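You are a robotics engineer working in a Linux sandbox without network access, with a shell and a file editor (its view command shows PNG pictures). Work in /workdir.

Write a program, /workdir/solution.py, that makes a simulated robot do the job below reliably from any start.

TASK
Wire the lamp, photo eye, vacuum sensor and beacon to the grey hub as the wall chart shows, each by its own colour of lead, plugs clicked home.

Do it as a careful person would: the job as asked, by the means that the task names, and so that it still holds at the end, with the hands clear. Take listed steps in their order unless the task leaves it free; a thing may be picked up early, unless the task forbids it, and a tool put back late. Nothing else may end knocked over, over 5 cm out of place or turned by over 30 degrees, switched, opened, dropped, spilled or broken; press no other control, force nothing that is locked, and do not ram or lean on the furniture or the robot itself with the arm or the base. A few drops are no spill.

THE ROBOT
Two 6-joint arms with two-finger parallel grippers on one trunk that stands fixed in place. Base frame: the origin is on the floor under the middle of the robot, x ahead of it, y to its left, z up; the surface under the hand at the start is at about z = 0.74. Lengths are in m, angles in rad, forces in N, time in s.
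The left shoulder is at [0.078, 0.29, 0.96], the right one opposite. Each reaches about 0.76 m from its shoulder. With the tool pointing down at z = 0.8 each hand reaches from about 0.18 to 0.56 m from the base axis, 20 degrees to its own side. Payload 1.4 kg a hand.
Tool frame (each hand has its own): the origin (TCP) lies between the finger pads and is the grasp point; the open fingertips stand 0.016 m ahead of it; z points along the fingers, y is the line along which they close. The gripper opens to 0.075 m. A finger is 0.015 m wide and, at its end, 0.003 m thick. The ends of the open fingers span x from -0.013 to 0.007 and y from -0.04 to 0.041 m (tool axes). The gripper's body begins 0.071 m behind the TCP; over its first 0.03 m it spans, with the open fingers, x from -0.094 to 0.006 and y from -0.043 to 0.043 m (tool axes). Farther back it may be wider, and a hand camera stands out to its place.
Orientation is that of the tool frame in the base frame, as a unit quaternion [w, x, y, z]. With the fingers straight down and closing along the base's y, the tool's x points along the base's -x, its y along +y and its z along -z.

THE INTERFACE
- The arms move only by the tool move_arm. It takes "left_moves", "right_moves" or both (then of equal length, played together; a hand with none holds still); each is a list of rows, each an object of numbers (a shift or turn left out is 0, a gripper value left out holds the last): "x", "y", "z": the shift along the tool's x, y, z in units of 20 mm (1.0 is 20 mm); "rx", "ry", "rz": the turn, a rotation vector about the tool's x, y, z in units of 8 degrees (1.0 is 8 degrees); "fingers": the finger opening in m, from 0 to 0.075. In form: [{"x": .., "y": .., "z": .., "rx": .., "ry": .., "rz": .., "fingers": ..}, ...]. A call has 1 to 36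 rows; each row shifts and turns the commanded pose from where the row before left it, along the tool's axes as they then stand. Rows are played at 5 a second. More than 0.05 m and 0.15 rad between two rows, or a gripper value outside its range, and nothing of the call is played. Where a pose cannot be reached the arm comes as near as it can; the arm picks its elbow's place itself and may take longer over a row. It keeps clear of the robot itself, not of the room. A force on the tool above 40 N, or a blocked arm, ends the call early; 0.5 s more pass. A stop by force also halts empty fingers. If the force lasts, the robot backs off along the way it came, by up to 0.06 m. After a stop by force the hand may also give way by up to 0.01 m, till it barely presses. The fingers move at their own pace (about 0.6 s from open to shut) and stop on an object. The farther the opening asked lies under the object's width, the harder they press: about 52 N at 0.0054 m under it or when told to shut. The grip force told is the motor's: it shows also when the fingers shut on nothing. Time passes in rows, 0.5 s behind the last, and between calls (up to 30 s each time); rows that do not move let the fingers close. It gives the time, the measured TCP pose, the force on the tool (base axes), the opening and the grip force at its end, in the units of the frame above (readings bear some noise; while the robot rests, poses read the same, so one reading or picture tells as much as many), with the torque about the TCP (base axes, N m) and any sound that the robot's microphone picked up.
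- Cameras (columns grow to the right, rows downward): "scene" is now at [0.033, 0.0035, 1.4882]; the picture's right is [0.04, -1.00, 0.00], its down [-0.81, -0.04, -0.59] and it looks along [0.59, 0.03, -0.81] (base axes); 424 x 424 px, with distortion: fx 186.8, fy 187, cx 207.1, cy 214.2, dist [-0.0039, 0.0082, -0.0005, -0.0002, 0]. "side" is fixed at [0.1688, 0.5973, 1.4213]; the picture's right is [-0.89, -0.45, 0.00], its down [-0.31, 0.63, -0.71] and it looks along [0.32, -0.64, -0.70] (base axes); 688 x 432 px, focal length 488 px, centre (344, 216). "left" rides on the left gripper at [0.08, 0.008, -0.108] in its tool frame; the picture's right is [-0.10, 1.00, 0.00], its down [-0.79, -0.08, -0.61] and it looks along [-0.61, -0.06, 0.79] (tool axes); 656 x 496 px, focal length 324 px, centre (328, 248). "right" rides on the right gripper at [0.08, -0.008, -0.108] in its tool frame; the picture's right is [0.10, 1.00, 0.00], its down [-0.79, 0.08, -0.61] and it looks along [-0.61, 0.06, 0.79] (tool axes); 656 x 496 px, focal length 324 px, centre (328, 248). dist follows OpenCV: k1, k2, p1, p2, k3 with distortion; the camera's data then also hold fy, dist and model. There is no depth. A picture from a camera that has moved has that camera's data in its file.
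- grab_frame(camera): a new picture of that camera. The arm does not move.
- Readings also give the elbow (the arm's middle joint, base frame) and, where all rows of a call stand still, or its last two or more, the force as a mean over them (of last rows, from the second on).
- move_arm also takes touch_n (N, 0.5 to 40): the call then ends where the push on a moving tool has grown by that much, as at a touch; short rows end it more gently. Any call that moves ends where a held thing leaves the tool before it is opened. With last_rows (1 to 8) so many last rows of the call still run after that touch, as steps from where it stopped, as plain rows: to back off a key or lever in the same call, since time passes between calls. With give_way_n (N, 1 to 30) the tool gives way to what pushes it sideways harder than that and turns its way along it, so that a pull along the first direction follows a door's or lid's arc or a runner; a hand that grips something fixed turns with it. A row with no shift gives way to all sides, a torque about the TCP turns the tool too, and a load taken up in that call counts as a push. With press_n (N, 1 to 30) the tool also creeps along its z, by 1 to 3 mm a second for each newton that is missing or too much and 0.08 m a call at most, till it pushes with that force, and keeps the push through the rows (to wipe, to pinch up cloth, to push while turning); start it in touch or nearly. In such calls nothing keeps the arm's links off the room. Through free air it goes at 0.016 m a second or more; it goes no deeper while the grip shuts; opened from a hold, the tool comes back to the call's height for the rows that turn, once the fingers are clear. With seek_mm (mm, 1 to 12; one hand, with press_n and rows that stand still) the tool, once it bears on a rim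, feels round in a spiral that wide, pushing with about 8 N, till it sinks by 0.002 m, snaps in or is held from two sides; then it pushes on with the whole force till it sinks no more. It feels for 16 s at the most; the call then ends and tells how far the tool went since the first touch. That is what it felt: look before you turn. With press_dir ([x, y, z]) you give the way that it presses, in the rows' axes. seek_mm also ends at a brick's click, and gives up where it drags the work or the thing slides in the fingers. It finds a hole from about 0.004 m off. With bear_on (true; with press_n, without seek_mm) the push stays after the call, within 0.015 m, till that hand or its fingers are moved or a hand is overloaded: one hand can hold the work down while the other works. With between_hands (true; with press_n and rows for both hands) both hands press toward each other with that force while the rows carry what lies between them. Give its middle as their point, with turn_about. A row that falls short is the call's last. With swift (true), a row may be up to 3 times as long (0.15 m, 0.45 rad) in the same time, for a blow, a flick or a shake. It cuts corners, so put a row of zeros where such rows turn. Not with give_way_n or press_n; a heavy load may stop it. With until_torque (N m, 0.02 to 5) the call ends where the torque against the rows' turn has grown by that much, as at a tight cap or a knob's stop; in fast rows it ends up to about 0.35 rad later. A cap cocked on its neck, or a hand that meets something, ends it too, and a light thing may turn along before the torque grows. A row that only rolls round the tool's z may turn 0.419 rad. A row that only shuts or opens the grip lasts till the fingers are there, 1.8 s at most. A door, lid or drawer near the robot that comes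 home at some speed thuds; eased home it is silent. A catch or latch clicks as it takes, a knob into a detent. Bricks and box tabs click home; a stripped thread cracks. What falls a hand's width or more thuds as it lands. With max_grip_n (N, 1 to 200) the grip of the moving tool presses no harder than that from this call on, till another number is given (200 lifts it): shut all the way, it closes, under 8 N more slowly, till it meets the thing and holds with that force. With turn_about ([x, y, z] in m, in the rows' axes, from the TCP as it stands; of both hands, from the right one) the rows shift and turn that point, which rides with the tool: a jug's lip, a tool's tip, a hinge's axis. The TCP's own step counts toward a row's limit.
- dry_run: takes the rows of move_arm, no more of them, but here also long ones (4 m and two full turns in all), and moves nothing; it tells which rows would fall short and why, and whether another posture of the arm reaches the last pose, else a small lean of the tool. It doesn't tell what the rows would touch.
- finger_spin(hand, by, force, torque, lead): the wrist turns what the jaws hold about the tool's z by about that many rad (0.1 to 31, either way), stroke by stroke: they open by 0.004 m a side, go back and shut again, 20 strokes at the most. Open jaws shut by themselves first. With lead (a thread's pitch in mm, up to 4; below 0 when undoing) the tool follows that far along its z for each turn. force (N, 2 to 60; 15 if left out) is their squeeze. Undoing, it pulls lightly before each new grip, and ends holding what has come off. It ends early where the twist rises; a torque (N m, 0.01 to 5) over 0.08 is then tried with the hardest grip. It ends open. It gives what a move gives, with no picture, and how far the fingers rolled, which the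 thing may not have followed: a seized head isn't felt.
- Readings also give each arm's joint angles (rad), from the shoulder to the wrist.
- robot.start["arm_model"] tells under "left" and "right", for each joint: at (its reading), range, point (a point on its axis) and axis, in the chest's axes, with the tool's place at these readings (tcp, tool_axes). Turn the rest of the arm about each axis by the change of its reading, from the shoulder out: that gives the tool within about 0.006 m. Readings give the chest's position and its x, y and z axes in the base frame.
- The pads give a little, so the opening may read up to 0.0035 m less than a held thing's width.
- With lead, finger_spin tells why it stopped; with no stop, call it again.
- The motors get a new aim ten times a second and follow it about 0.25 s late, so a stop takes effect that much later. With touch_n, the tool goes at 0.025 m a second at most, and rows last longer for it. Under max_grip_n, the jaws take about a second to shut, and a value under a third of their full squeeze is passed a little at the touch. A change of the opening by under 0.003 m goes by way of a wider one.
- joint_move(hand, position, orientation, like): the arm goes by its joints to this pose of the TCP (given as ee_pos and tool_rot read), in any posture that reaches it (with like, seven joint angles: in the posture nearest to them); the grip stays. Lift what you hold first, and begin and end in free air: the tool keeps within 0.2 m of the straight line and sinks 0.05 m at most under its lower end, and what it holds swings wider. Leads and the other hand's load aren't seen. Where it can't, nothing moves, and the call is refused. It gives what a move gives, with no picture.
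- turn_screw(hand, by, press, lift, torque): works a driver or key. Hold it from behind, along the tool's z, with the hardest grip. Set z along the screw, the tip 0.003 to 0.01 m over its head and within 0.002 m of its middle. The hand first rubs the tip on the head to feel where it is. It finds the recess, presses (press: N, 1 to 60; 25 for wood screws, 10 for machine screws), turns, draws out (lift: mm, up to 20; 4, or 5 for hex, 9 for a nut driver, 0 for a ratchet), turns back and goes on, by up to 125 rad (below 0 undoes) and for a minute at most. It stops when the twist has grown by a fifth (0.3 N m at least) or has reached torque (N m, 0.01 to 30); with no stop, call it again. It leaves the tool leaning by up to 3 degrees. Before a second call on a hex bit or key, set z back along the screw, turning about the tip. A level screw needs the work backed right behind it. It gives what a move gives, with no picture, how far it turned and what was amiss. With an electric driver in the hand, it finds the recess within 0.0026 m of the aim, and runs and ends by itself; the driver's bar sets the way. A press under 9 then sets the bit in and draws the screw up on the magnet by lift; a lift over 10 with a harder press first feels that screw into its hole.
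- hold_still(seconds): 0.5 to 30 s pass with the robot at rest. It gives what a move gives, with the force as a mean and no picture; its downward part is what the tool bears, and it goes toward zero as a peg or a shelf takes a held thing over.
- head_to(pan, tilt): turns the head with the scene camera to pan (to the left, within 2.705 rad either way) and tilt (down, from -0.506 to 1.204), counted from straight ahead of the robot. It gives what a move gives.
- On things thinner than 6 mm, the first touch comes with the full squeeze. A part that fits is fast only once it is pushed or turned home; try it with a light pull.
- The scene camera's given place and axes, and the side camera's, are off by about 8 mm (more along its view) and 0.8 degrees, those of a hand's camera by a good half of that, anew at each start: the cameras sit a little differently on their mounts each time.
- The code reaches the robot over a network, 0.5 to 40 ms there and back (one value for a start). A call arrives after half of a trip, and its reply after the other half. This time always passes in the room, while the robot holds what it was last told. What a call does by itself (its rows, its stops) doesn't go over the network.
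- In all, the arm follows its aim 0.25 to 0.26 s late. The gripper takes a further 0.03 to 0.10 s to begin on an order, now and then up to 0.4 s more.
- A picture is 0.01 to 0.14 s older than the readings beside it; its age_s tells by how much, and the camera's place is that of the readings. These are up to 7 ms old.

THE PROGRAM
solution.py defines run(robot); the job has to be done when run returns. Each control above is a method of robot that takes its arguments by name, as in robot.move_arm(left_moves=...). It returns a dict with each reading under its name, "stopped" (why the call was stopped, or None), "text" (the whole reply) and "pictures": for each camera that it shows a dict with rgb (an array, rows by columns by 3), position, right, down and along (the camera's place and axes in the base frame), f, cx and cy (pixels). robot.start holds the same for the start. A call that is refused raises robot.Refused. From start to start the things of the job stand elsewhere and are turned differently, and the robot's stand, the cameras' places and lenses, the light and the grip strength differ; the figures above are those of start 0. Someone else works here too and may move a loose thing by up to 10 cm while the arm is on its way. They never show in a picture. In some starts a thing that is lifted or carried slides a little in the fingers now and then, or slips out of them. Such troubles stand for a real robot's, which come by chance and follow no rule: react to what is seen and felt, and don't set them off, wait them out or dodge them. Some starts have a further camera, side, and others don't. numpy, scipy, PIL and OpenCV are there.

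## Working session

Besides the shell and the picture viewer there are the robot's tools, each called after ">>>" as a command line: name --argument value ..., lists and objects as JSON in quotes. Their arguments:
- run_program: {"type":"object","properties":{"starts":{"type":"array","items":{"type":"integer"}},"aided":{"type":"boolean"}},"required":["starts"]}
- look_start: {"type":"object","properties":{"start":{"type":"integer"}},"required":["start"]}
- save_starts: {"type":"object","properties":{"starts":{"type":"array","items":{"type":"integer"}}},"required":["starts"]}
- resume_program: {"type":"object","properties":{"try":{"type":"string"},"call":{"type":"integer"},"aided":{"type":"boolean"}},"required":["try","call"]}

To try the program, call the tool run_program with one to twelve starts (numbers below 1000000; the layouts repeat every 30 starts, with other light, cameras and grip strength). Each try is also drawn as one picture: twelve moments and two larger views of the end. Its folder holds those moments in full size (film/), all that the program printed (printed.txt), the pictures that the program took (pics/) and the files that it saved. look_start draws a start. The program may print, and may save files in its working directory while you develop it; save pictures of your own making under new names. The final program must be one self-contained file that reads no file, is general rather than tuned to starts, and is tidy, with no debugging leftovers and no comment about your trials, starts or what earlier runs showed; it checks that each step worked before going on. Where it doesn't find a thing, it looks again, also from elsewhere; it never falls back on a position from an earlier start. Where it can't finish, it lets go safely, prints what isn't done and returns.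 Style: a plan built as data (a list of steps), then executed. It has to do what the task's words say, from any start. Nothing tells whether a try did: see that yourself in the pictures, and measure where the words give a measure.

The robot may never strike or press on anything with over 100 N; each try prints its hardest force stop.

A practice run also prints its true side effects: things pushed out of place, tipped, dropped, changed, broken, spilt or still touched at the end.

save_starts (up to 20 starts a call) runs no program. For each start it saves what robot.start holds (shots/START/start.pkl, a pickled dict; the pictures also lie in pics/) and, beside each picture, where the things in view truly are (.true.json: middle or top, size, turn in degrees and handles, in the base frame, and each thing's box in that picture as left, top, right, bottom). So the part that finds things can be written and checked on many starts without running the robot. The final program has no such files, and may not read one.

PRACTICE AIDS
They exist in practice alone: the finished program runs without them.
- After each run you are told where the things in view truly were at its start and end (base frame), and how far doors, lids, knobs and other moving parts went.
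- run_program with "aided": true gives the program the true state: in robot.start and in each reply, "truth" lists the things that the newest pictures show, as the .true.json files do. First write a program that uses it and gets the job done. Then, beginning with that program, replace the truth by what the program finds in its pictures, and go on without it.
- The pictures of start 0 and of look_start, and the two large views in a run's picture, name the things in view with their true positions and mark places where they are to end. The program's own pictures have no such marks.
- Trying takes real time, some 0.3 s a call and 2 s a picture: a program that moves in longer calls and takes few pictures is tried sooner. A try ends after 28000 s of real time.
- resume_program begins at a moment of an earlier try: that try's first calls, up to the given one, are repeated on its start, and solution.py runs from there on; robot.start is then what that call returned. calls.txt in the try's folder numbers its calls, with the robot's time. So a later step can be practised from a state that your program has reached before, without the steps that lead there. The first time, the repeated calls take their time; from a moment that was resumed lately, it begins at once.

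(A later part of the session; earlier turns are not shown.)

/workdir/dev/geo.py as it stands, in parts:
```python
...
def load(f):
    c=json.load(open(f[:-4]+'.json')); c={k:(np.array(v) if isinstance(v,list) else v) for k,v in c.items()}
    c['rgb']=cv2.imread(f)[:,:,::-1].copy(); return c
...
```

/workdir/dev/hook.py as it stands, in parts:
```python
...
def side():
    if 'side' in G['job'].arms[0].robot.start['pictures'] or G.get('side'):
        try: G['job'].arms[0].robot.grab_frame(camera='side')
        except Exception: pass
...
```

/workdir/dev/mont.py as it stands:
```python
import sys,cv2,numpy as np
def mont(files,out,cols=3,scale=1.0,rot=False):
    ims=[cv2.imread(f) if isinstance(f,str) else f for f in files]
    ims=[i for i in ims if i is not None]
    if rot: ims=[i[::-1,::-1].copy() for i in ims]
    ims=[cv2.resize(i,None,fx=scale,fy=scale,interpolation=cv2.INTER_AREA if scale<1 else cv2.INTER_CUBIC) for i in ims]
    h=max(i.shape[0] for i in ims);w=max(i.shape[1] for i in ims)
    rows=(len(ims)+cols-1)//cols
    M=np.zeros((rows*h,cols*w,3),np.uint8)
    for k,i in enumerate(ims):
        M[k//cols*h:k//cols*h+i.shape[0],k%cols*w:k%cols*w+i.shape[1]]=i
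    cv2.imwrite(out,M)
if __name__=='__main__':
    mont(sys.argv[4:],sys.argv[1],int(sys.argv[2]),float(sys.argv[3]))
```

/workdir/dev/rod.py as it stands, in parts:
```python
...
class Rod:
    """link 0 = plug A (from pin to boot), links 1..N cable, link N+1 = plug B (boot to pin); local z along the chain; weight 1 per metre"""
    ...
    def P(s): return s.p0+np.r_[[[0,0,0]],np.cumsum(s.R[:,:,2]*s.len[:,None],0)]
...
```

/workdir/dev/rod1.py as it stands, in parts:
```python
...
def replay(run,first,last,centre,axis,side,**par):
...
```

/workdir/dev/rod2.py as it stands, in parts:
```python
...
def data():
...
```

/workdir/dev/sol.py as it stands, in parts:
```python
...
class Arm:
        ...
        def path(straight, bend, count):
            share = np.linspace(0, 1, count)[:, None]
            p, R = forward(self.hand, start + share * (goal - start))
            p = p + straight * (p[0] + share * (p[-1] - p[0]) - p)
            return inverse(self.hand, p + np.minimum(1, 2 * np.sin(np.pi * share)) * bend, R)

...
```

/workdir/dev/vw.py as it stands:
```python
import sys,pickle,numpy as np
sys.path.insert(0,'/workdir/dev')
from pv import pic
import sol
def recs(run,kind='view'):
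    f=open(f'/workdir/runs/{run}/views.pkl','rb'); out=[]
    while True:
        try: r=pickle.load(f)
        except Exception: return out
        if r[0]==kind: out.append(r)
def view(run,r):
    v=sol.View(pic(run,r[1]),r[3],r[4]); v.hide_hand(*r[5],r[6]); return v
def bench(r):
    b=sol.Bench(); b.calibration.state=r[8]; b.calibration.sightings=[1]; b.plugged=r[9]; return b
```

```bash
cd /workdir && cat src/b_vision.py
```

```text
# ---------------------------------------------------------------- pictures

# Hue, its tolerance and the least saturation of each lead, on OpenCV's scales.
HUES = {"red": (2, 8, 115), "yellow": (24, 6, 145), "green": (66, 14, 75), "blue": (110, 8, 105)}
FINGER_OUTLINE = np.array([[7.9, 20.8, -49.6], [6.2, 7.1, -12.3], [5.6, 2.55, 16.25], [4.7, 0.1, 15.75],
                           [-5.5, 0.1, 15.9], [-17.8, 0.05, 1.8], [-43.7, 1.7, -27.4]]) / 1000
FINGER_ROOT = np.array([[6, 1, -12], [8, 24, -70], [8, 3, -70], [-80, 2, -50], [-80, 20, -70]]) / 1000
PLUG_PROFILE = np.array([[-0.035, 0.002], [-0.0231, 0.002], [-0.023, 0.0028], [-BODY_HALF - 1e-4, 0.0044],
                         [-BODY_HALF, BODY_RADIUS], [BODY_HALF, BODY_RADIUS]]).T
# Outline samples: place along the plug, share of the way round to its limb, and rim (front 1, rear -1, none 0).
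PLUG_SAMPLES = np.array(
    [(s, side, 0) for side in (1, -1) for s in np.r_[np.linspace(-0.009, 0.009, 7), np.linspace(-0.021, -0.014, 4)]]
    + [(rim * BODY_HALF, share, rim) for rim in (1, -1) for share in np.linspace(-0.85, 0.85, 11)]).T
CIRCLE = heading(np.arange(36) * np.pi / 18)
LYING_SPREADS = ([0.005, 0.005, 0.002], [0.3, 0.3, 0.03])


@dataclass
class Plug:
    colour: str
    centre: np.ndarray
    axis: np.ndarray

    def moved(self, p, R):
        return Plug(self.colour, p + R @ self.centre, R @ self.axis)

    def seen_from(self, p, R):
        return self.moved(-R.T @ p, R.T)


def nominal_mount(hand):
    side = SIDE[hand]
    axes = [[0.0975 * side, -0.7868, -0.6094], [0.9952, 0.0773 * side, 0.0597 * side], [0, -0.6124, 0.7906]]
    return np.array([0.0798, -0.008 * side, -0.108]), turn(rotvec(axes))


def picture_axes(picture):
    return turn(rotvec(np.transpose([picture["right"], picture["down"], picture["along"]])))


class View:
    """A hand camera's picture, with its place and axes; the grey gripper in it sets the white balance."""

    def __init__(self, picture, place, axes):
        rgb = np.asarray(picture["rgb"], np.float32)
        grey = rgb[-len(rgb) // 9:, rgb.shape[1] // 3:-rgb.shape[1] // 3].mean((0, 1)) + 1
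        self.rgb = np.ascontiguousarray(np.minimum(rgb * np.clip(grey.mean() / grey, 0.85, 1.2), 255), np.uint8)
        self.focal, self.middle = picture["f"], np.array([picture["cx"], picture["cy"]]) - 0.5
        self.place, self.axes = place, axes
        self.free = np.ones(self.rgb.shape[:2], np.uint8)
        self.tool = None
        r, g, b = np.moveaxis(self.rgb.astype(np.float32), 2, 0)
        self.shade = {"dark": -(r + g + b) / 3, "white": np.minimum(r, np.minimum(g, 1.2 * b)), "red": r - 1.25 * g,
                      "yellow": np.minimum(r, g) - 1.35 * b, "green": g - np.maximum(r, b), "blue": b - 1.1 * g}
        hsv = cv2.cvtColor(cv2.GaussianBlur(self.rgb, (0, 0), 0.8), cv2.COLOR_RGB2HSV)
        hue, saturation, value = np.moveaxis(hsv.astype(np.int16), 2, 0)
        self.mask = {}
        for colour, (middle, reach, least) in HUES.items():
            tint = saturation * ((abs((hue - middle + 90) % 180 - 90) < reach) & (value > 25))
            over_gleams = cv2.morphologyEx(np.uint8(tint > least), cv2.MORPH_CLOSE, np.ones((9, 9)))
            self.mask[colour] = over_gleams & (tint > 0.6 * least)

    def project(self, points):
        local = (points - self.place) @ self.axes
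        return local[..., :2] / np.maximum(local[..., 2:], 1e-3) * self.focal + self.middle

    def ray(self, pixels):
        flat = (pixels - self.middle) / self.focal
        return unit(np.concatenate([flat, np.ones_like(flat[..., :1])], -1) @ self.axes.T)

    def on_level(self, pixels, z):
        ray = self.ray(pixels)
        return self.place + ray * (z - self.place[2]) / np.minimum(ray[..., 2:], -1e-3)

    def scale(self, points):
        """Pixels to the metre at these points."""
        return self.focal / np.maximum((points - self.place) @ self.axes[:, 2], 1e-3)

    def shows(self, points):
        return sample(self.free, self.project(points), 0) > 0

    def hide(self, corners):
        hull = cv2.convexHull(np.round(self.project(corners)).astype(np.int32))
        cv2.fillConvexPoly(self.free, hull, 0)
        cv2.polylines(self.free, [hull], True, 0, 3)

    def hide_hand(self, p, R, width):
        self.tool = (p, R)
        tip = np.vstack([FINGER_OUTLINE[1:6], FINGER_ROOT[:1]])
        root = np.vstack([FINGER_OUTLINE[[0, 1, 5, 6]], FINGER_ROOT])
        for part, side in itertools.product((tip, root), (1, -1)):
            self.hide(p + (part + [0, width / 2, 0]) * [1, side, 1] @ R.T)
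        self.hide(p + np.transpose(grid([0.008, -0.09], [-0.052, 0.052], [-0.056, -0.1])) @ R.T)

    def normals(self, points, tangents):
        pixels = self.project(points)
        step = unit(self.project(points + 1e-4 * tangents) - pixels)
        return pixels, step[..., ::-1] * [-1, 1]


def sample(image, pixels, order=1):
    flat = pixels.reshape(-1, 2)
    return ndimage.map_coordinates(image, [flat[:, 1], flat[:, 0]], np.float32, order).reshape(pixels.shape[:-1])


def find_edges(image, pixels, normals, reach):
    """The steepest fall of the image along each normal, and its strength."""
    steps = np.arange(-reach - 1, reach + 1.01, 0.5)
    values = sample(image, pixels[:, None] + normals[:, None] * steps[:, None])
    fall = -ndimage.gaussian_filter1d(values, 1.6, axis=1, order=1, mode="nearest")
    best = fall[:, 1:-1].argmax(1) + 1
    before, peak, after = (fall[np.arange(len(best)), best + k] for k in (-1, 0, 1))
    shift = steps[best] + 0.5 * np.clip(0.5 * (before - after) / (before - 2 * peak + after - 1e-6), -1, 1)
    return pixels + normals * shift[:, None], peak * ((peak >= before) & (peak >= after))


def refine(misfit, x, rounds):
    """Robust least squares; the last len(x) misfits are the prior."""
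    for _ in range(rounds):
        r = misfit(x)
        J = np.stack([(misfit(x + step) - r) / 1e-6 for step in 1e-6 * np.eye(len(x))], 1)
        weights = np.r_[1 / (1 + r[:-len(x)] ** 2 / 4), np.ones(len(x))]
        x = x - np.linalg.solve(J.T @ (J * weights[:, None]), J.T @ (r * weights))
    return x


def finger_edges(width):
    points, tangents = [], []
    for side in (1, -1):
        corners = (FINGER_OUTLINE + [0, width / 2, 0]) * [1, side, 1]
        for a, b, count in zip(corners, corners[1:], (10, 8, 2, 5, 4, 8)):
            points += list(np.linspace(a, b, count + 2)[1:-1])
            tangents += [side * unit(b - a)] * count
    return np.array(points), np.array(tangents)


def fit_mount(hand, shots):
    """Where the camera sits on the hand, from pictures of the fingers, and the share of outline that fits."""
    place, axes = nominal_mount(hand)
    views = [(View(picture, place, axes), *finger_edges(width)) for picture, width in shots]
    x, spread = np.zeros(6), np.repeat([0.0045, 0.005], 3)

    def mount(x):
        for view, _, _ in views:
            view.place, view.axes = place + x[:3], turn(x[3:]) @ axes

    def misfit(x):
        mount(x)
        return np.concatenate([dot(view.project(points) - edges, normals) * 10 / reach
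                               for view, points, edges, normals in found] + [x / spread])

    for reach in (40, 25, 15, 8, 4, 3):
        mount(x)
        found = []
        for view, points, tangents in views:
            pixels, normals = view.normals(points, tangents)
            edges, strength = find_edges(view.shade["dark"], pixels, normals, reach)
            found.append((view, points, edges, normals * (strength > 2)[:, None]))
        x = refine(misfit, x, 4)
    rest = misfit(x)[:-6]
    return (place + x[:3], turn(x[3:]) @ axes), np.mean((abs(rest) < 2) & (rest != 0))


def ring_spots(view):
    """Pixels where a bright disc has a dark hole in its middle."""
    spots = []
    for level in range(60, 230, 12):
        bright = (view.shade["white"] > level).astype(np.uint8)
        contours, tree = cv2.findContours(bright, cv2.RETR_CCOMP, cv2.CHAIN_APPROX_NONE)
        for index, hole in enumerate(contours):
            parent = tree[0, index, 3]
            if parent < 0 or len(hole) < 8 or not 20 < len(contours[parent]) < 250:
                continue
            middle, size, _ = cv2.fitEllipse(contours[parent])
            area = cv2.contourArea(contours[parent])
            if (abs(area - np.pi * size[0] * size[1] / 4) < 0.04 * area
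                    and norm(hole[:, 0].mean(0) - middle) < 0.08 * max(size)
                    and 0.06 * area < cv2.contourArea(hole) < 0.4 * area
                    and all(norm(spot - middle) > 4 for spot in spots)):
                spots.append(np.array(middle))
    return np.reshape(spots, (-1, 2))


def find_ring(view, guess, span):
    """The middle of a socket's white ring within `span` of the guess, or None."""
    if view.shows(guess + RING_RADIUS * CIRCLE).mean() < 0.5 or unit(view.place - guess)[2] < 0.35:
        return None
    white = view.shade["white"]
    steps = np.arange(-span, span + 1e-4, 0.001)
    tries = guess + np.transpose(grid(steps, steps, [0]))
    inner, outer = (sample(white, view.project(tries[:, None] + (RING_RADIUS + d) * CIRCLE)) for d in (-0.001, 0.001))
    start = centre = tries[np.tanh(5 * (inner - outer) / (inner + outer + 10)).mean(1).argmax()]

    def misfit(x):
        return np.r_[4 * dot(view.project(x + RING_RADIUS * CIRCLE) - edges, normals)[good], (x - start) / 0.006]

    for reach in (3, 2):
        pixels, normals = view.normals(centre + RING_RADIUS * CIRCLE, np.cross(UP, CIRCLE))
        edges, strength = find_edges(white, pixels, normals, reach)
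        good = (strength > max(2, 0.3 * np.median(strength))) & (sample(view.free, edges, 0) > 0)
        centre = refine(misfit, centre, 3)
    if (abs(misfit(centre)[:-3]) < 2).sum() < 0.55 * len(CIRCLE) or norm(centre - start) > 0.07 * norm(view.place - start):
        return None
    return view.on_level(view.project(centre), guess[2])


def plug_outline(view, centre, axis):
    """Pixels on the outline of the coloured part of plugs, with their outward normals."""
    along, share, rim = PLUG_SAMPLES
    centre, axis = centre[..., None, :], axis[..., None, :]
    ahead = dot(view.place - centre, axis)
    toward = view.place - centre - axis * ahead[..., None]
    limb = np.arccos(BODY_RADIUS / np.maximum(norm(toward), BODY_RADIUS))
    angle = np.where((rim < 0) & (ahead < -BODY_HALF), np.pi + share * (np.pi - limb), share * limb)[..., None]
    radial = np.cos(angle) * unit(toward) + np.sin(angle) * np.cross(axis, unit(toward))
    points = centre + along[:, None] * axis + np.interp(along, *PLUG_PROFILE)[:, None] * radial
    pixels, normals = view.normals(points, np.where(rim[:, None] == 0, axis, np.cross(axis, radial)))
    outward = view.project(points + 1e-4 * np.where(rim[:, None] == 0, radial, rim[:, None] * axis)) - pixels
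    return pixels, normals * np.sign(dot(normals, outward))[..., None]


def plug_covers(view, centre, axis, pixels):
    depths = norm(centre - view.place) + np.linspace(-0.035, 0.035, 71)
    points = view.place - centre + view.ray(pixels)[:, None] * depths[:, None]
    along = points @ axis
    return (dot(points, points) - along ** 2 < np.interp(along, *PLUG_PROFILE, left=0, right=0) ** 2).any(1)


def plug_scores(view, colour, centres, axes, slack):
    """How much of each outline has the lead's colour just inside it and not just outside."""
    pixels, normals = plug_outline(view, centres, axes)
    step = normals * slack * view.scale(centres)[..., None, None]
    inside, outside = sample(view.mask[colour], pixels - step), sample(view.mask[colour], pixels + step)
    return np.where(sample(view.free, pixels - step, 0) > 0, inside - outside, 0.4).mean(-1)


def fit_plug(view, start, prior, frame, place_spread, axis_spread):
    """Fit the outline, from `start`, with the spreads of `prior` given along the frame's axes.

    Gives the plug and the share of its visible outline that fits.
    """
    spread = np.r_[place_spread, axis_spread]

    def pose(x):
        return prior.centre + frame @ x[:3], unit(prior.axis + frame @ x[3:])

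    def misfit(x):
        return np.r_[dot(plug_outline(view, *pose(x))[0] - edges, normals)[good] * 4 / reach, x / spread]

    x = np.r_[(start.centre - prior.centre) @ frame, (start.axis - prior.axis) @ frame]
    for reach in (5, 3, 2):
        pixels, normals = plug_outline(view, *pose(x))
        edges, strength = find_edges(view.shade[prior.colour], pixels, normals, reach)
        visible = ~plug_covers(view, *pose(x), pixels + 1.5 * normals) & (sample(view.free, pixels - normals, 0) > 0)
        good = visible & (strength > 1.0)
        x = refine(misfit, x, 2)
    return Plug(prior.colour, *pose(x)), (abs(misfit(x)[:-6]) < 2).sum() / max(visible.sum(), 16)


def track_plug(view, expected, reach, swing, place_spread, axis_spread):
    """Find a plug near where it is expected, turned about the vertical by up to `swing`, and tell how well it fits."""
    steps = np.arange(-reach, reach + 1e-4, 0.001)
    shifts = np.transpose(grid(steps, steps, [0])) @ view.axes.T
    angles = np.arange(-swing, swing + 1e-4, 0.1)
    axes = turn(np.outer(angles, UP)) @ expected.axis
    scores = np.array([plug_scores(view, expected.colour, expected.centre + shifts, axis, 0.0013) for axis in axes])
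    k, j = np.unravel_index(np.argmax(scores - 8 * norm(shifts) - 0.2 * abs(angles)[:, None]), scores.shape)
    guess = Plug(expected.colour, expected.centre + shifts[j], axes[k])
    plug, share = fit_plug(view, guess, expected, np.eye(3), place_spread, axis_spread)
    return plug, share * (scores[k, j] > 0.2 and scores[k, j] + share > 0.95)


def stands_at(view, colour, socket):
    body = socket + 0.003 * CIRCLE + np.linspace(0.016, 0.028, 5)[:, None, None] * UP
    return sample(view.mask[colour] & view.free, view.project(body)).mean() > 0.5


def thick_places(view, colour):
    """Places on the table in front of which this colour shows about as thick as a plug."""
    thickness = cv2.distanceTransform(view.mask[colour] & view.free, cv2.DIST_L2, 5)
    rows, columns = np.nonzero(thickness > 2.5)
    places = view.on_level(np.c_[columns, rows], TABLE + BODY_RADIUS)
    ratio = thickness[rows, columns] / (BODY_RADIUS * view.scale(places))
    return thinned(places[(ratio > 0.7) & (ratio < 2.2) & (unit(view.place - places)[:, 2] > 0.4)], 0.002)


def find_lying(view, colour, seeds):
    """Plugs of one colour that lie flat on the table at some of these places."""
    if not len(seeds):
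        return []
    scores = np.array([plug_scores(view, colour, seeds, axis, 0.0016) for axis in CIRCLE])
    best, plugs = scores.max(0), []
    while best.max() > 0.45:
        index = best.argmax()
        guesses = [Plug(colour, seeds[index], way * CIRCLE[scores[:, index].argmax()]) for way in (1, -1)]
        fits = [fit_plug(view, guess, guess, np.eye(3), *LYING_SPREADS) for guess in guesses]
        merits = [share + plug_scores(view, colour, plug.centre, plug.axis, 0.0016) for plug, share in fits]
        plug = fits[np.argmax(merits)][0]
        if max(merits) > 1.2 and all(norm(plug.centre - other.centre) > 0.011 for other in plugs):
            plugs.append(plug)
        best[norm(seeds - seeds[index]) < 0.011] = 0
    return plugs


def find_cable(view, colour):
    """Places on the table where a lead runs straight with nothing beside it, and its directions there."""
    mask = view.mask[colour] & view.free
    thickness = cv2.distanceTransform(mask, cv2.DIST_L2, 5)
    rows, columns = np.nonzero((thickness > 1) & (thickness >= cv2.dilate(thickness, None)))
    places = thinned(view.on_level(np.c_[columns, rows], TABLE + 0.004), 0.008)
    places = places[unit(view.place - places)[:, 2] > 0.7]
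    runs = places[:, None, None] + CIRCLE[:18, None] * np.linspace(-0.012, 0.012, 9)[:, None]
    depth = sample(thickness, view.project(runs)).min(-1)
    directions = CIRCLE[depth.argmax(1)]
    along, across = grid([-0.006, 0, 0.006], np.r_[-16:-5:2, 6:17:2] / 1000)
    flanks = places[:, None] + directions[:, None] * along[:, None] + np.cross(UP, directions)[:, None] * across[:, None]
    good = (depth.max(1) > 0.5) & (sample(sum(view.mask.values()), view.project(flanks), 0).mean(1) < 0.04)
    return places[good], directions[good]


def lettering(ink):
    """Writing, without the frame round it, cut to its bounds and blurred, as a vector of unit length."""
    _, parts, bounds, _ = cv2.connectedComponentsWithStats(np.uint8(ink > 0.5 * ink.max()))
    letters = np.isin(parts, np.flatnonzero((bounds[:, 3] > 10) & (bounds[:, 3] < 0.85 * len(ink))))
    x, y, width, height = cv2.boundingRect(np.uint8(letters))
    pattern = cv2.resize(np.float32(ink[y:y + height + 1, x:x + width + 1]), (96, 24), interpolation=cv2.INTER_AREA)
    pattern = cv2.GaussianBlur(pattern, (0, 0), 1.5).ravel()
    return unit(pattern - pattern.mean())


def likeness(ink, word):
    """How much some writing looks like the word."""
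    drawn = [cv2.putText(np.zeros((80, 400), np.uint8), word.upper(), (10, 60), font, 2, 255, 6)
             for font in (cv2.FONT_HERSHEY_SIMPLEX, cv2.FONT_HERSHEY_COMPLEX)]
    return np.mean([lettering(pattern) @ lettering(ink) for pattern in drawn])


def chart_labels(view, middle, colour):
    """The writing at the two ends of the wall chart's line of this colour, if all of it shows."""
    rise, left = np.mgrid[0.2:-0.2:-0.001, 0.3:-0.3:-0.001]
    wall = middle + np.stack([0 * left, left, rise], -1)
    tinted = np.uint8(sample(view.mask[colour], view.project(wall), 0))
    count, parts = cv2.connectedComponents(cv2.morphologyEx(tinted, cv2.MORPH_OPEN, np.ones((3, 21))))
    for line in (wall[parts == k] for k in range(1, count)):
        along = np.linalg.eigh(np.cov(line.T))[1][:, -1]
        along, length = -along * np.sign(along[1]), np.ptp(line @ along)
        down = np.linspace(-0.11, 0.11, 38)[:, None, None] * np.cross([1, 0, 0], along)
        labels = [view.project(line.mean(0) + length * (down + np.arange(start, end, 0.006)[:, None] * along))
                  for start, end in ((-0.87, -0.53), (0.53, 1.29))]
        if 0.14 < length < 0.2 and abs(along[2]) < 0.15 and all(sample(view.free, label, 0).all() for label in labels):
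            inks = [sample(view.shade["dark"], label) for label in labels]
            yield [np.maximum(ink - np.percentile(ink, 20), 0) for ink in inks]


def read_words(labels, words):
    """Tell which of the words each label is, from some pictures of each; None unless that is clear."""
    scores = [{word: np.mean([likeness(ink, word) for ink in inks]) for word in words} for inks in labels]
    readings = sorted((sum(map(dict.get, scores, order)), order) for order in itertools.permutations(words))
    return readings[-1][1] if readings[-1][0] > readings[-2][0] + 0.1 else None
```

```bash
cd /workdir/dev && cat > rod3.py <<'E'
import rod1
from rod2 import *
RODS=[]
_i=Rod.__init__
def init(s,*a,**k): _i(s,*a,**k); s.side=a[2]; RODS.append(s)
Rod.__init__=init
real=iter('-6 +8 -15 -6 . . -16 -3 -10 -16 -17 -8 robot far robot robot -7 -16 -12'.split())
for c in data():
    r=next(real)
    if c['snaps']<2: continue
    out=[]
    for par in (dict(f=.004,k=.03),dict(f=.004,k=.03,pw=.6),dict(f=.002,k=.02,tw=3)):
        o,V=replay(c['run'],c['first'],c['last'],c['c'],c['yaw'],c['side'],**par); rod=RODS[-1]; P=rod.P; sg=np.sign(P[-1,1]-P[0,1])
        n=[-rod.side*rod.R[e][:,1] for e in (0,-1)]
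        out.append('n %4.0f %4.0f apex %3.0f'%(np.degrees(np.arctan2(sg*n[0][1],n[0][0])),np.degrees(np.arctan2(-sg*n[1][1],n[1][0])),100*(P[N//2+1,0]-P[0,0])))
    print(c['run'][-2:],'%-6s'%c['col'],'%5s'%r,' | '.join(out))
E
python3 rod3.py
```

```text
34 green     -6 n   74  130 apex  11 | n   74   42 apex -12 | n   74  144 apex  11
34 red       +8 n -104   77 apex  -9 | n -104   70 apex  -9 | n -104   41 apex  -2
34 yellow   -15 n  -96  -37 apex -16 | n  -96  -43 apex -16 | n  -96   -2 apex -14
34 blue      -6 n  -54   81 apex  -4 | n  -54   79 apex  -4 | n  -54   58 apex   2
47 yellow   -16 n -129   -8 apex -15 | n -129   -9 apex -15 | n -129  -13 apex -15
47 blue      -3 n  121  141 apex  -6 | n  121  119 apex  -6 | n  121  136 apex   2
58 red      -10 n  -48    7 apex   3 | n  -48   18 apex   5 | n  -48  -28 apex  -1
58 yellow   -16 n  -91  -26 apex -15 | n  -91  -17 apex -16 | n  -91  -17 apex -14
58 blue     -17 n   37  123 apex  11 | n   34   90 apex  13 | n   56   -8 apex  -8
58 green     -8 n -143   -4 apex  -8 | n -143    8 apex  -8 | n -143   -3 apex  -7
61 red    robot n   19 -176 apex  -5 | n   19 -171 apex  -5 | n   19  174 apex  -7
61 yellow   far n  -49   86 apex -11 | n  -49   97 apex -11 | n  -49   72 apex   1
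61 blue   robot n -155   -1 apex   1 | n -155   39 apex   0 | n -155  -11 apex   4
61 green  robot n  160   29 apex  -4 | n  160   34 apex  -4 | n  160   45 apex  -5
70 red       -7 n  139   86 apex   7 | n  139    6 apex -12 | n  139   56 apex  11
70 yellow   -16 n -147  -11 apex -16 | n -147   -4 apex -16 | n -147   -5 apex -14
70 blue     -12 n  120  -88 apex -14 | n  120  -98 apex -14 | n  120 -147 apex  -9
```

```bash
cd /workdir/dev && grep -nE "connect|grasp|seen|snap|> seat|> pass" ../runs/031_start61/log.txt | cut -c1-170 | head -24; cat show.py pv.py; python3 - <<'E'
import json,glob
out=[]
for s in range(30):
    T=json.load(open(f'../shots/{s}/pics/000_scene.true.json'))['things']
    if s==0: print({t['name'] for t in T})
E
```

```text
1:   0     0    66  > connect red X2 lamp
4:   2   124    69        seen ryybb [0.273 0.088 0.746] yaw -103 
6:   5   131    74      grasp right cost 1.4 s 17.5 open 27 a 111 roll 0 [0.274 0.091 0.746]
12:  17   142    87    > pass_over right [ 0.804  0.318  1.783  0.466  1.089 -0.622] -0.002 -0.140 [ 1. -0.  0.]
19:  36   166   114    > seat left lamp .
27:  49   184   141      TEXT ['heard: snap']
33:  56   192   153        seen ryygbb [0.326 0.005 0.745] yaw -49 
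34:  56   192   153      grasp right cost 0.5 s 17.5 open 27 a -105 roll 0 [0.326 0.005 0.745]
39:  68   206   176    > pass_over right [0.415 0.549 1.672 1.024 0.815 1.421] -0.004 -0.140 [0.866 0.5   0.   ]
44:  81   224   196    > seat left X2 .
52:  96   242   222      TEXT ['heard: snap']
56: 101   248   230  > connect yellow X1 eye
59: 103   252   237        seen yybb [ 0.277 -0.113  0.747] yaw 83  [ 0.318 -0.118  0.746] yaw 83 
60: 103   252   237      grasp right cost 1.4 s 17.5 open 27 a -105 roll 0 [ 0.277 -0.113  0.747]
65: 113   266   260    > pass_over right [0.158 0.334 2.064 0.68  0.679 1.063] -0.003 -0.262 [ 0.592  0.775 -0.224]
70: 126   287   292    > seat left eye .
88: 151   323   367    > seat left eye .
126: 204   407   559        seen yybb [ 0.332 -0.029  0.743] yaw 7  [ 0.292 -0.131  0.746] yaw -96 
127: 204   407   559      grasp right cost 0.7 s 17.5 open 27 a -120 roll -8 [ 0.292 -0.131  0.746]
132: 216   424   592    > pass_over right [-0.156 -0.034  2.494  0.555  0.702  1.734] -0.003 -0.262 [ 0.966 -0.259  0.   ]
139: 234   447   639    > seat left eye .
147: 244   462   678    > seat left eye .
176: 293   543   849        seen yybb [ 0.348 -0.038  0.746] yaw -60  [ 0.305 -0.025  0.744] yaw 35 
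177: 293   543   850      grasp left cost 2.1 s 17.5 open 27 a -90 roll -8 [ 0.305 -0.025  0.744]
import sys,glob,cv2,os
sys.path.insert(0,'/workdir/dev')
from mont import mont
# show.py RUN cols scale call...   (dNN = debug crop, fNN = film frame, sNN = saved side picture)
d=glob.glob(f'/workdir/runs/{sys.argv[1]}')[0]; ims=[]
from pv import table
C,P=zip(*table(sys.argv[1]))
for a in sys.argv[4:]:
    if a[0]=='d': f=next(f for f in sorted(glob.glob(d+'/d[0-9]*')) if int(os.path.basename(f)[1:5])>=int(a[1:])); t=''
    elif a[0]=='f': f=sorted(glob.glob(d+'/film/*'))[int(a[1:])]; t=os.path.basename(f)
    elif a[0] in 'sc': n,f=next((n,f) for n,f in zip(C,P) if n>=int(a[1:]) and {'s':'side','c':'scene'}[a[0]] in f); t='%d'%n
    else: n,f=next((n,f) for n,f in zip(C,P) if n>=int(a)); t='%d %s'%(n,f.split('_')[-1][:-4])
    im=cv2.imread(f); cv2.putText(im,t,(5,22),0,.7,(255,0,255),2); ims.append(im)
mont(ims,'/tmp/m.png',int(sys.argv[2]),float(sys.argv[3]))
import sys,glob,os,json,cv2,re,numpy as np,functools
@functools.lru_cache(None)
def table(run):
    d=glob.glob(f'/workdir/runs/{run}')[0]
    P=[f for n,f in sorted((int(os.path.basename(f).split('_')[0]),f) for f in glob.glob(d+'/pics/*.png')) if n>0]
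    L=open(d+'/calls.txt').read().strip().split('\n'); C=[int(l.split()[0]) for l in L if 'grab_frame' in l]
    off=0
    if os.path.exists(d+'/log.txt') and (m:=re.search(r'(\d+) +\d+ +\d+ +END',open(d+'/log.txt').read())): off=int(L[-1].split()[0])-int(m[1])
    C=[c-off for c in C if c>off]
    return list(zip(C,P[-len(C):] if off else P))
def pic(run,call):
    n,f=next((n,f) for n,f in table(run) if n>=call); j=json.load(open(f[:-4]+'.json')); j['rgb']=cv2.imread(f)[:,:,::-1]; j['call']=n; return j
{'green lead', 'yellow lead', 'red lead', 'yellow plug', 'green plug', 'red plug', 'blue lead', 'blue plug'}
```

```bash
cd /workdir/dev && python3 rod1.py 031_start61 "(1,110,[.274,.091,.746],-103,-1)" "[dict(f=.004,k=.03),dict(f=.001,k=.05),dict(f=.004,k=.03,straight=True)]" "[17,20,24,40,44,56,68,71,74,86,90,103]"
```

```text
{'f': 0.004, 'k': 0.03} 1s [0.16  0.123 0.826]
{'f': 0.001, 'k': 0.05} 1s [0.138 0.132 0.879]
{'f': 0.004, 'k': 0.03, 'straight': True} 1s [0.195 0.136 0.782]
```

View /tmp/m.png

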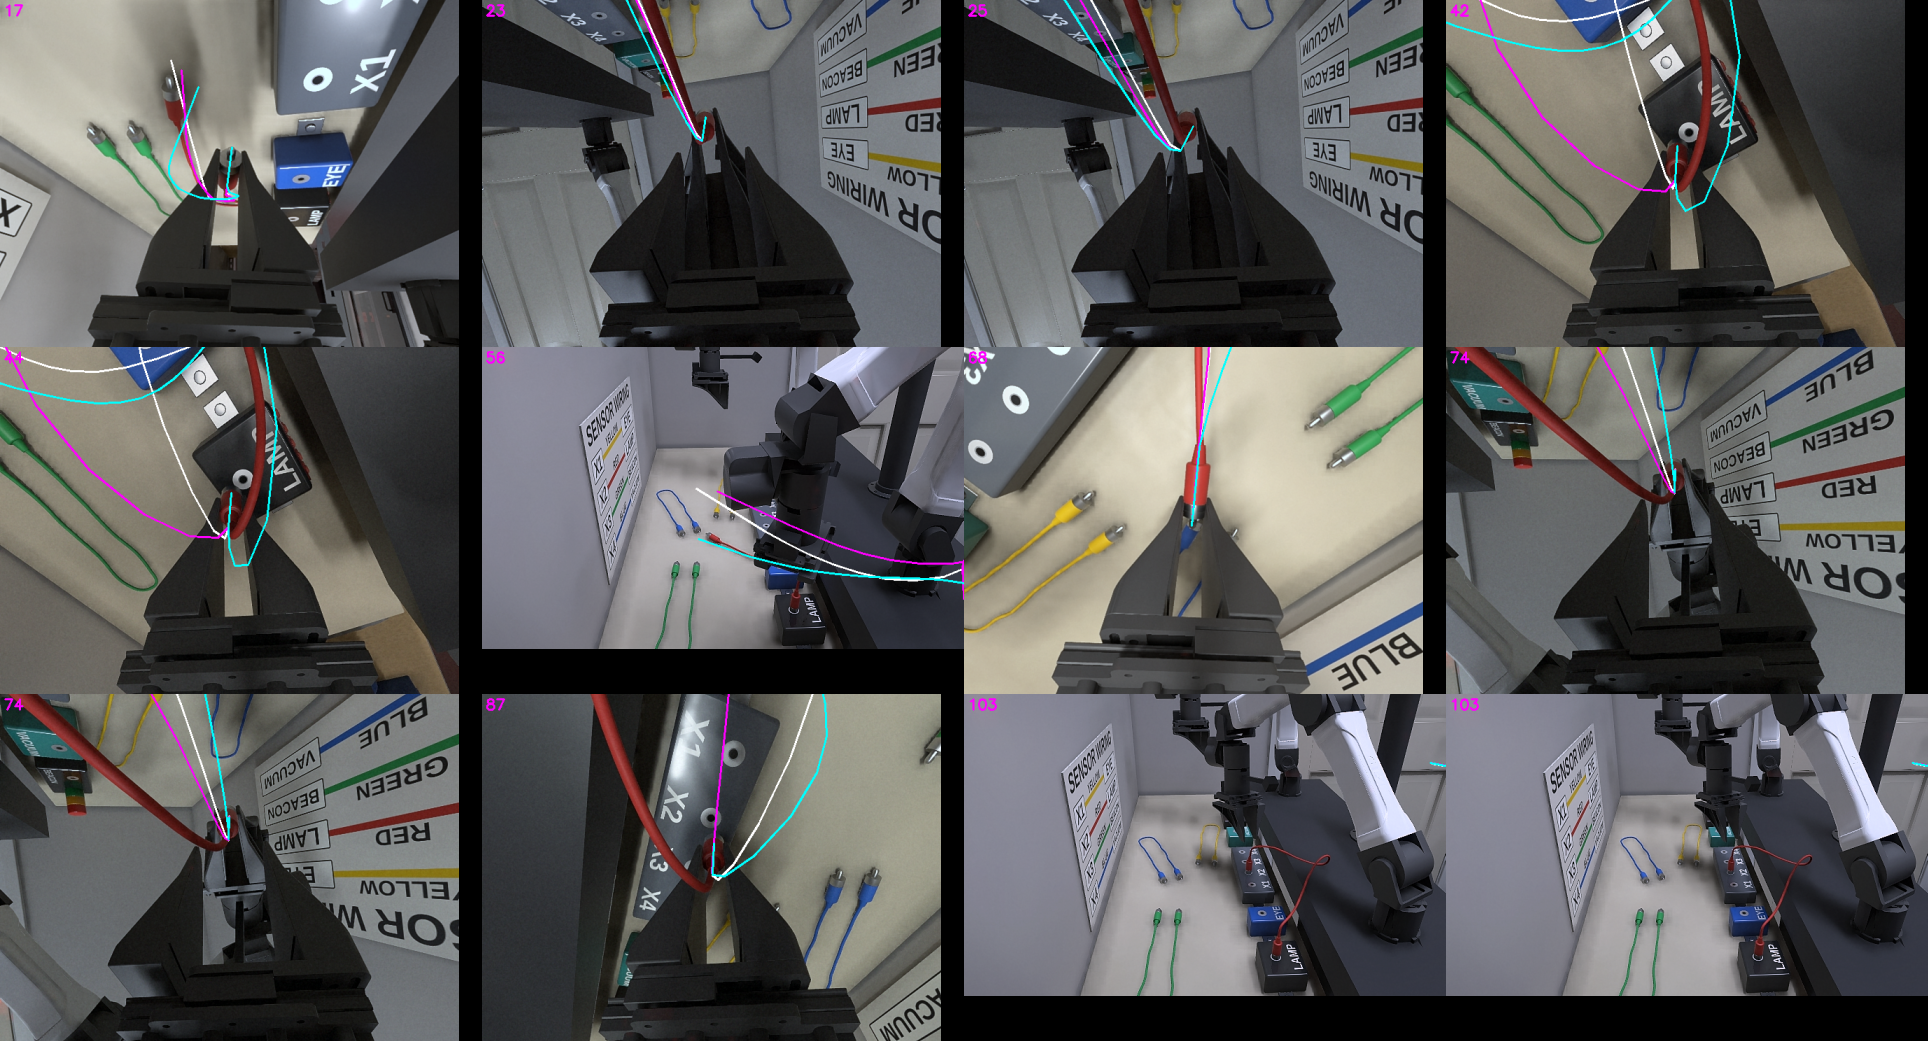

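```bash
cd /workdir/dev && ls ../runs/031_start61/pics/*side.png; python3 - <<'E'
import cv2,glob,os
from mont import mont
F=sorted(glob.glob('../runs/031_start61/pics/*side.png'),key=lambda f:int(os.path.basename(f).split('_')[0]))
ims=[cv2.resize(cv2.imread(F[i])[150:432,250:600],None,fx=2.6,fy=2.6,interpolation=cv2.INTER_CUBIC) for i in (1,2,-2,-1)]
mont(ims,'/tmp/m.png',2,1)
E
```

```text
../runs/031_start61/pics/157_side.png
../runs/031_start61/pics/209_side.png
../runs/031_start61/pics/631_side.png
../runs/031_start61/pics/709_side.png
../runs/031_start61/pics/786_side.png
../runs/031_start61/pics/841_side.png
../runs/031_start61/pics/890_side.png
../runs/031_start61/pics/970_side.png
```

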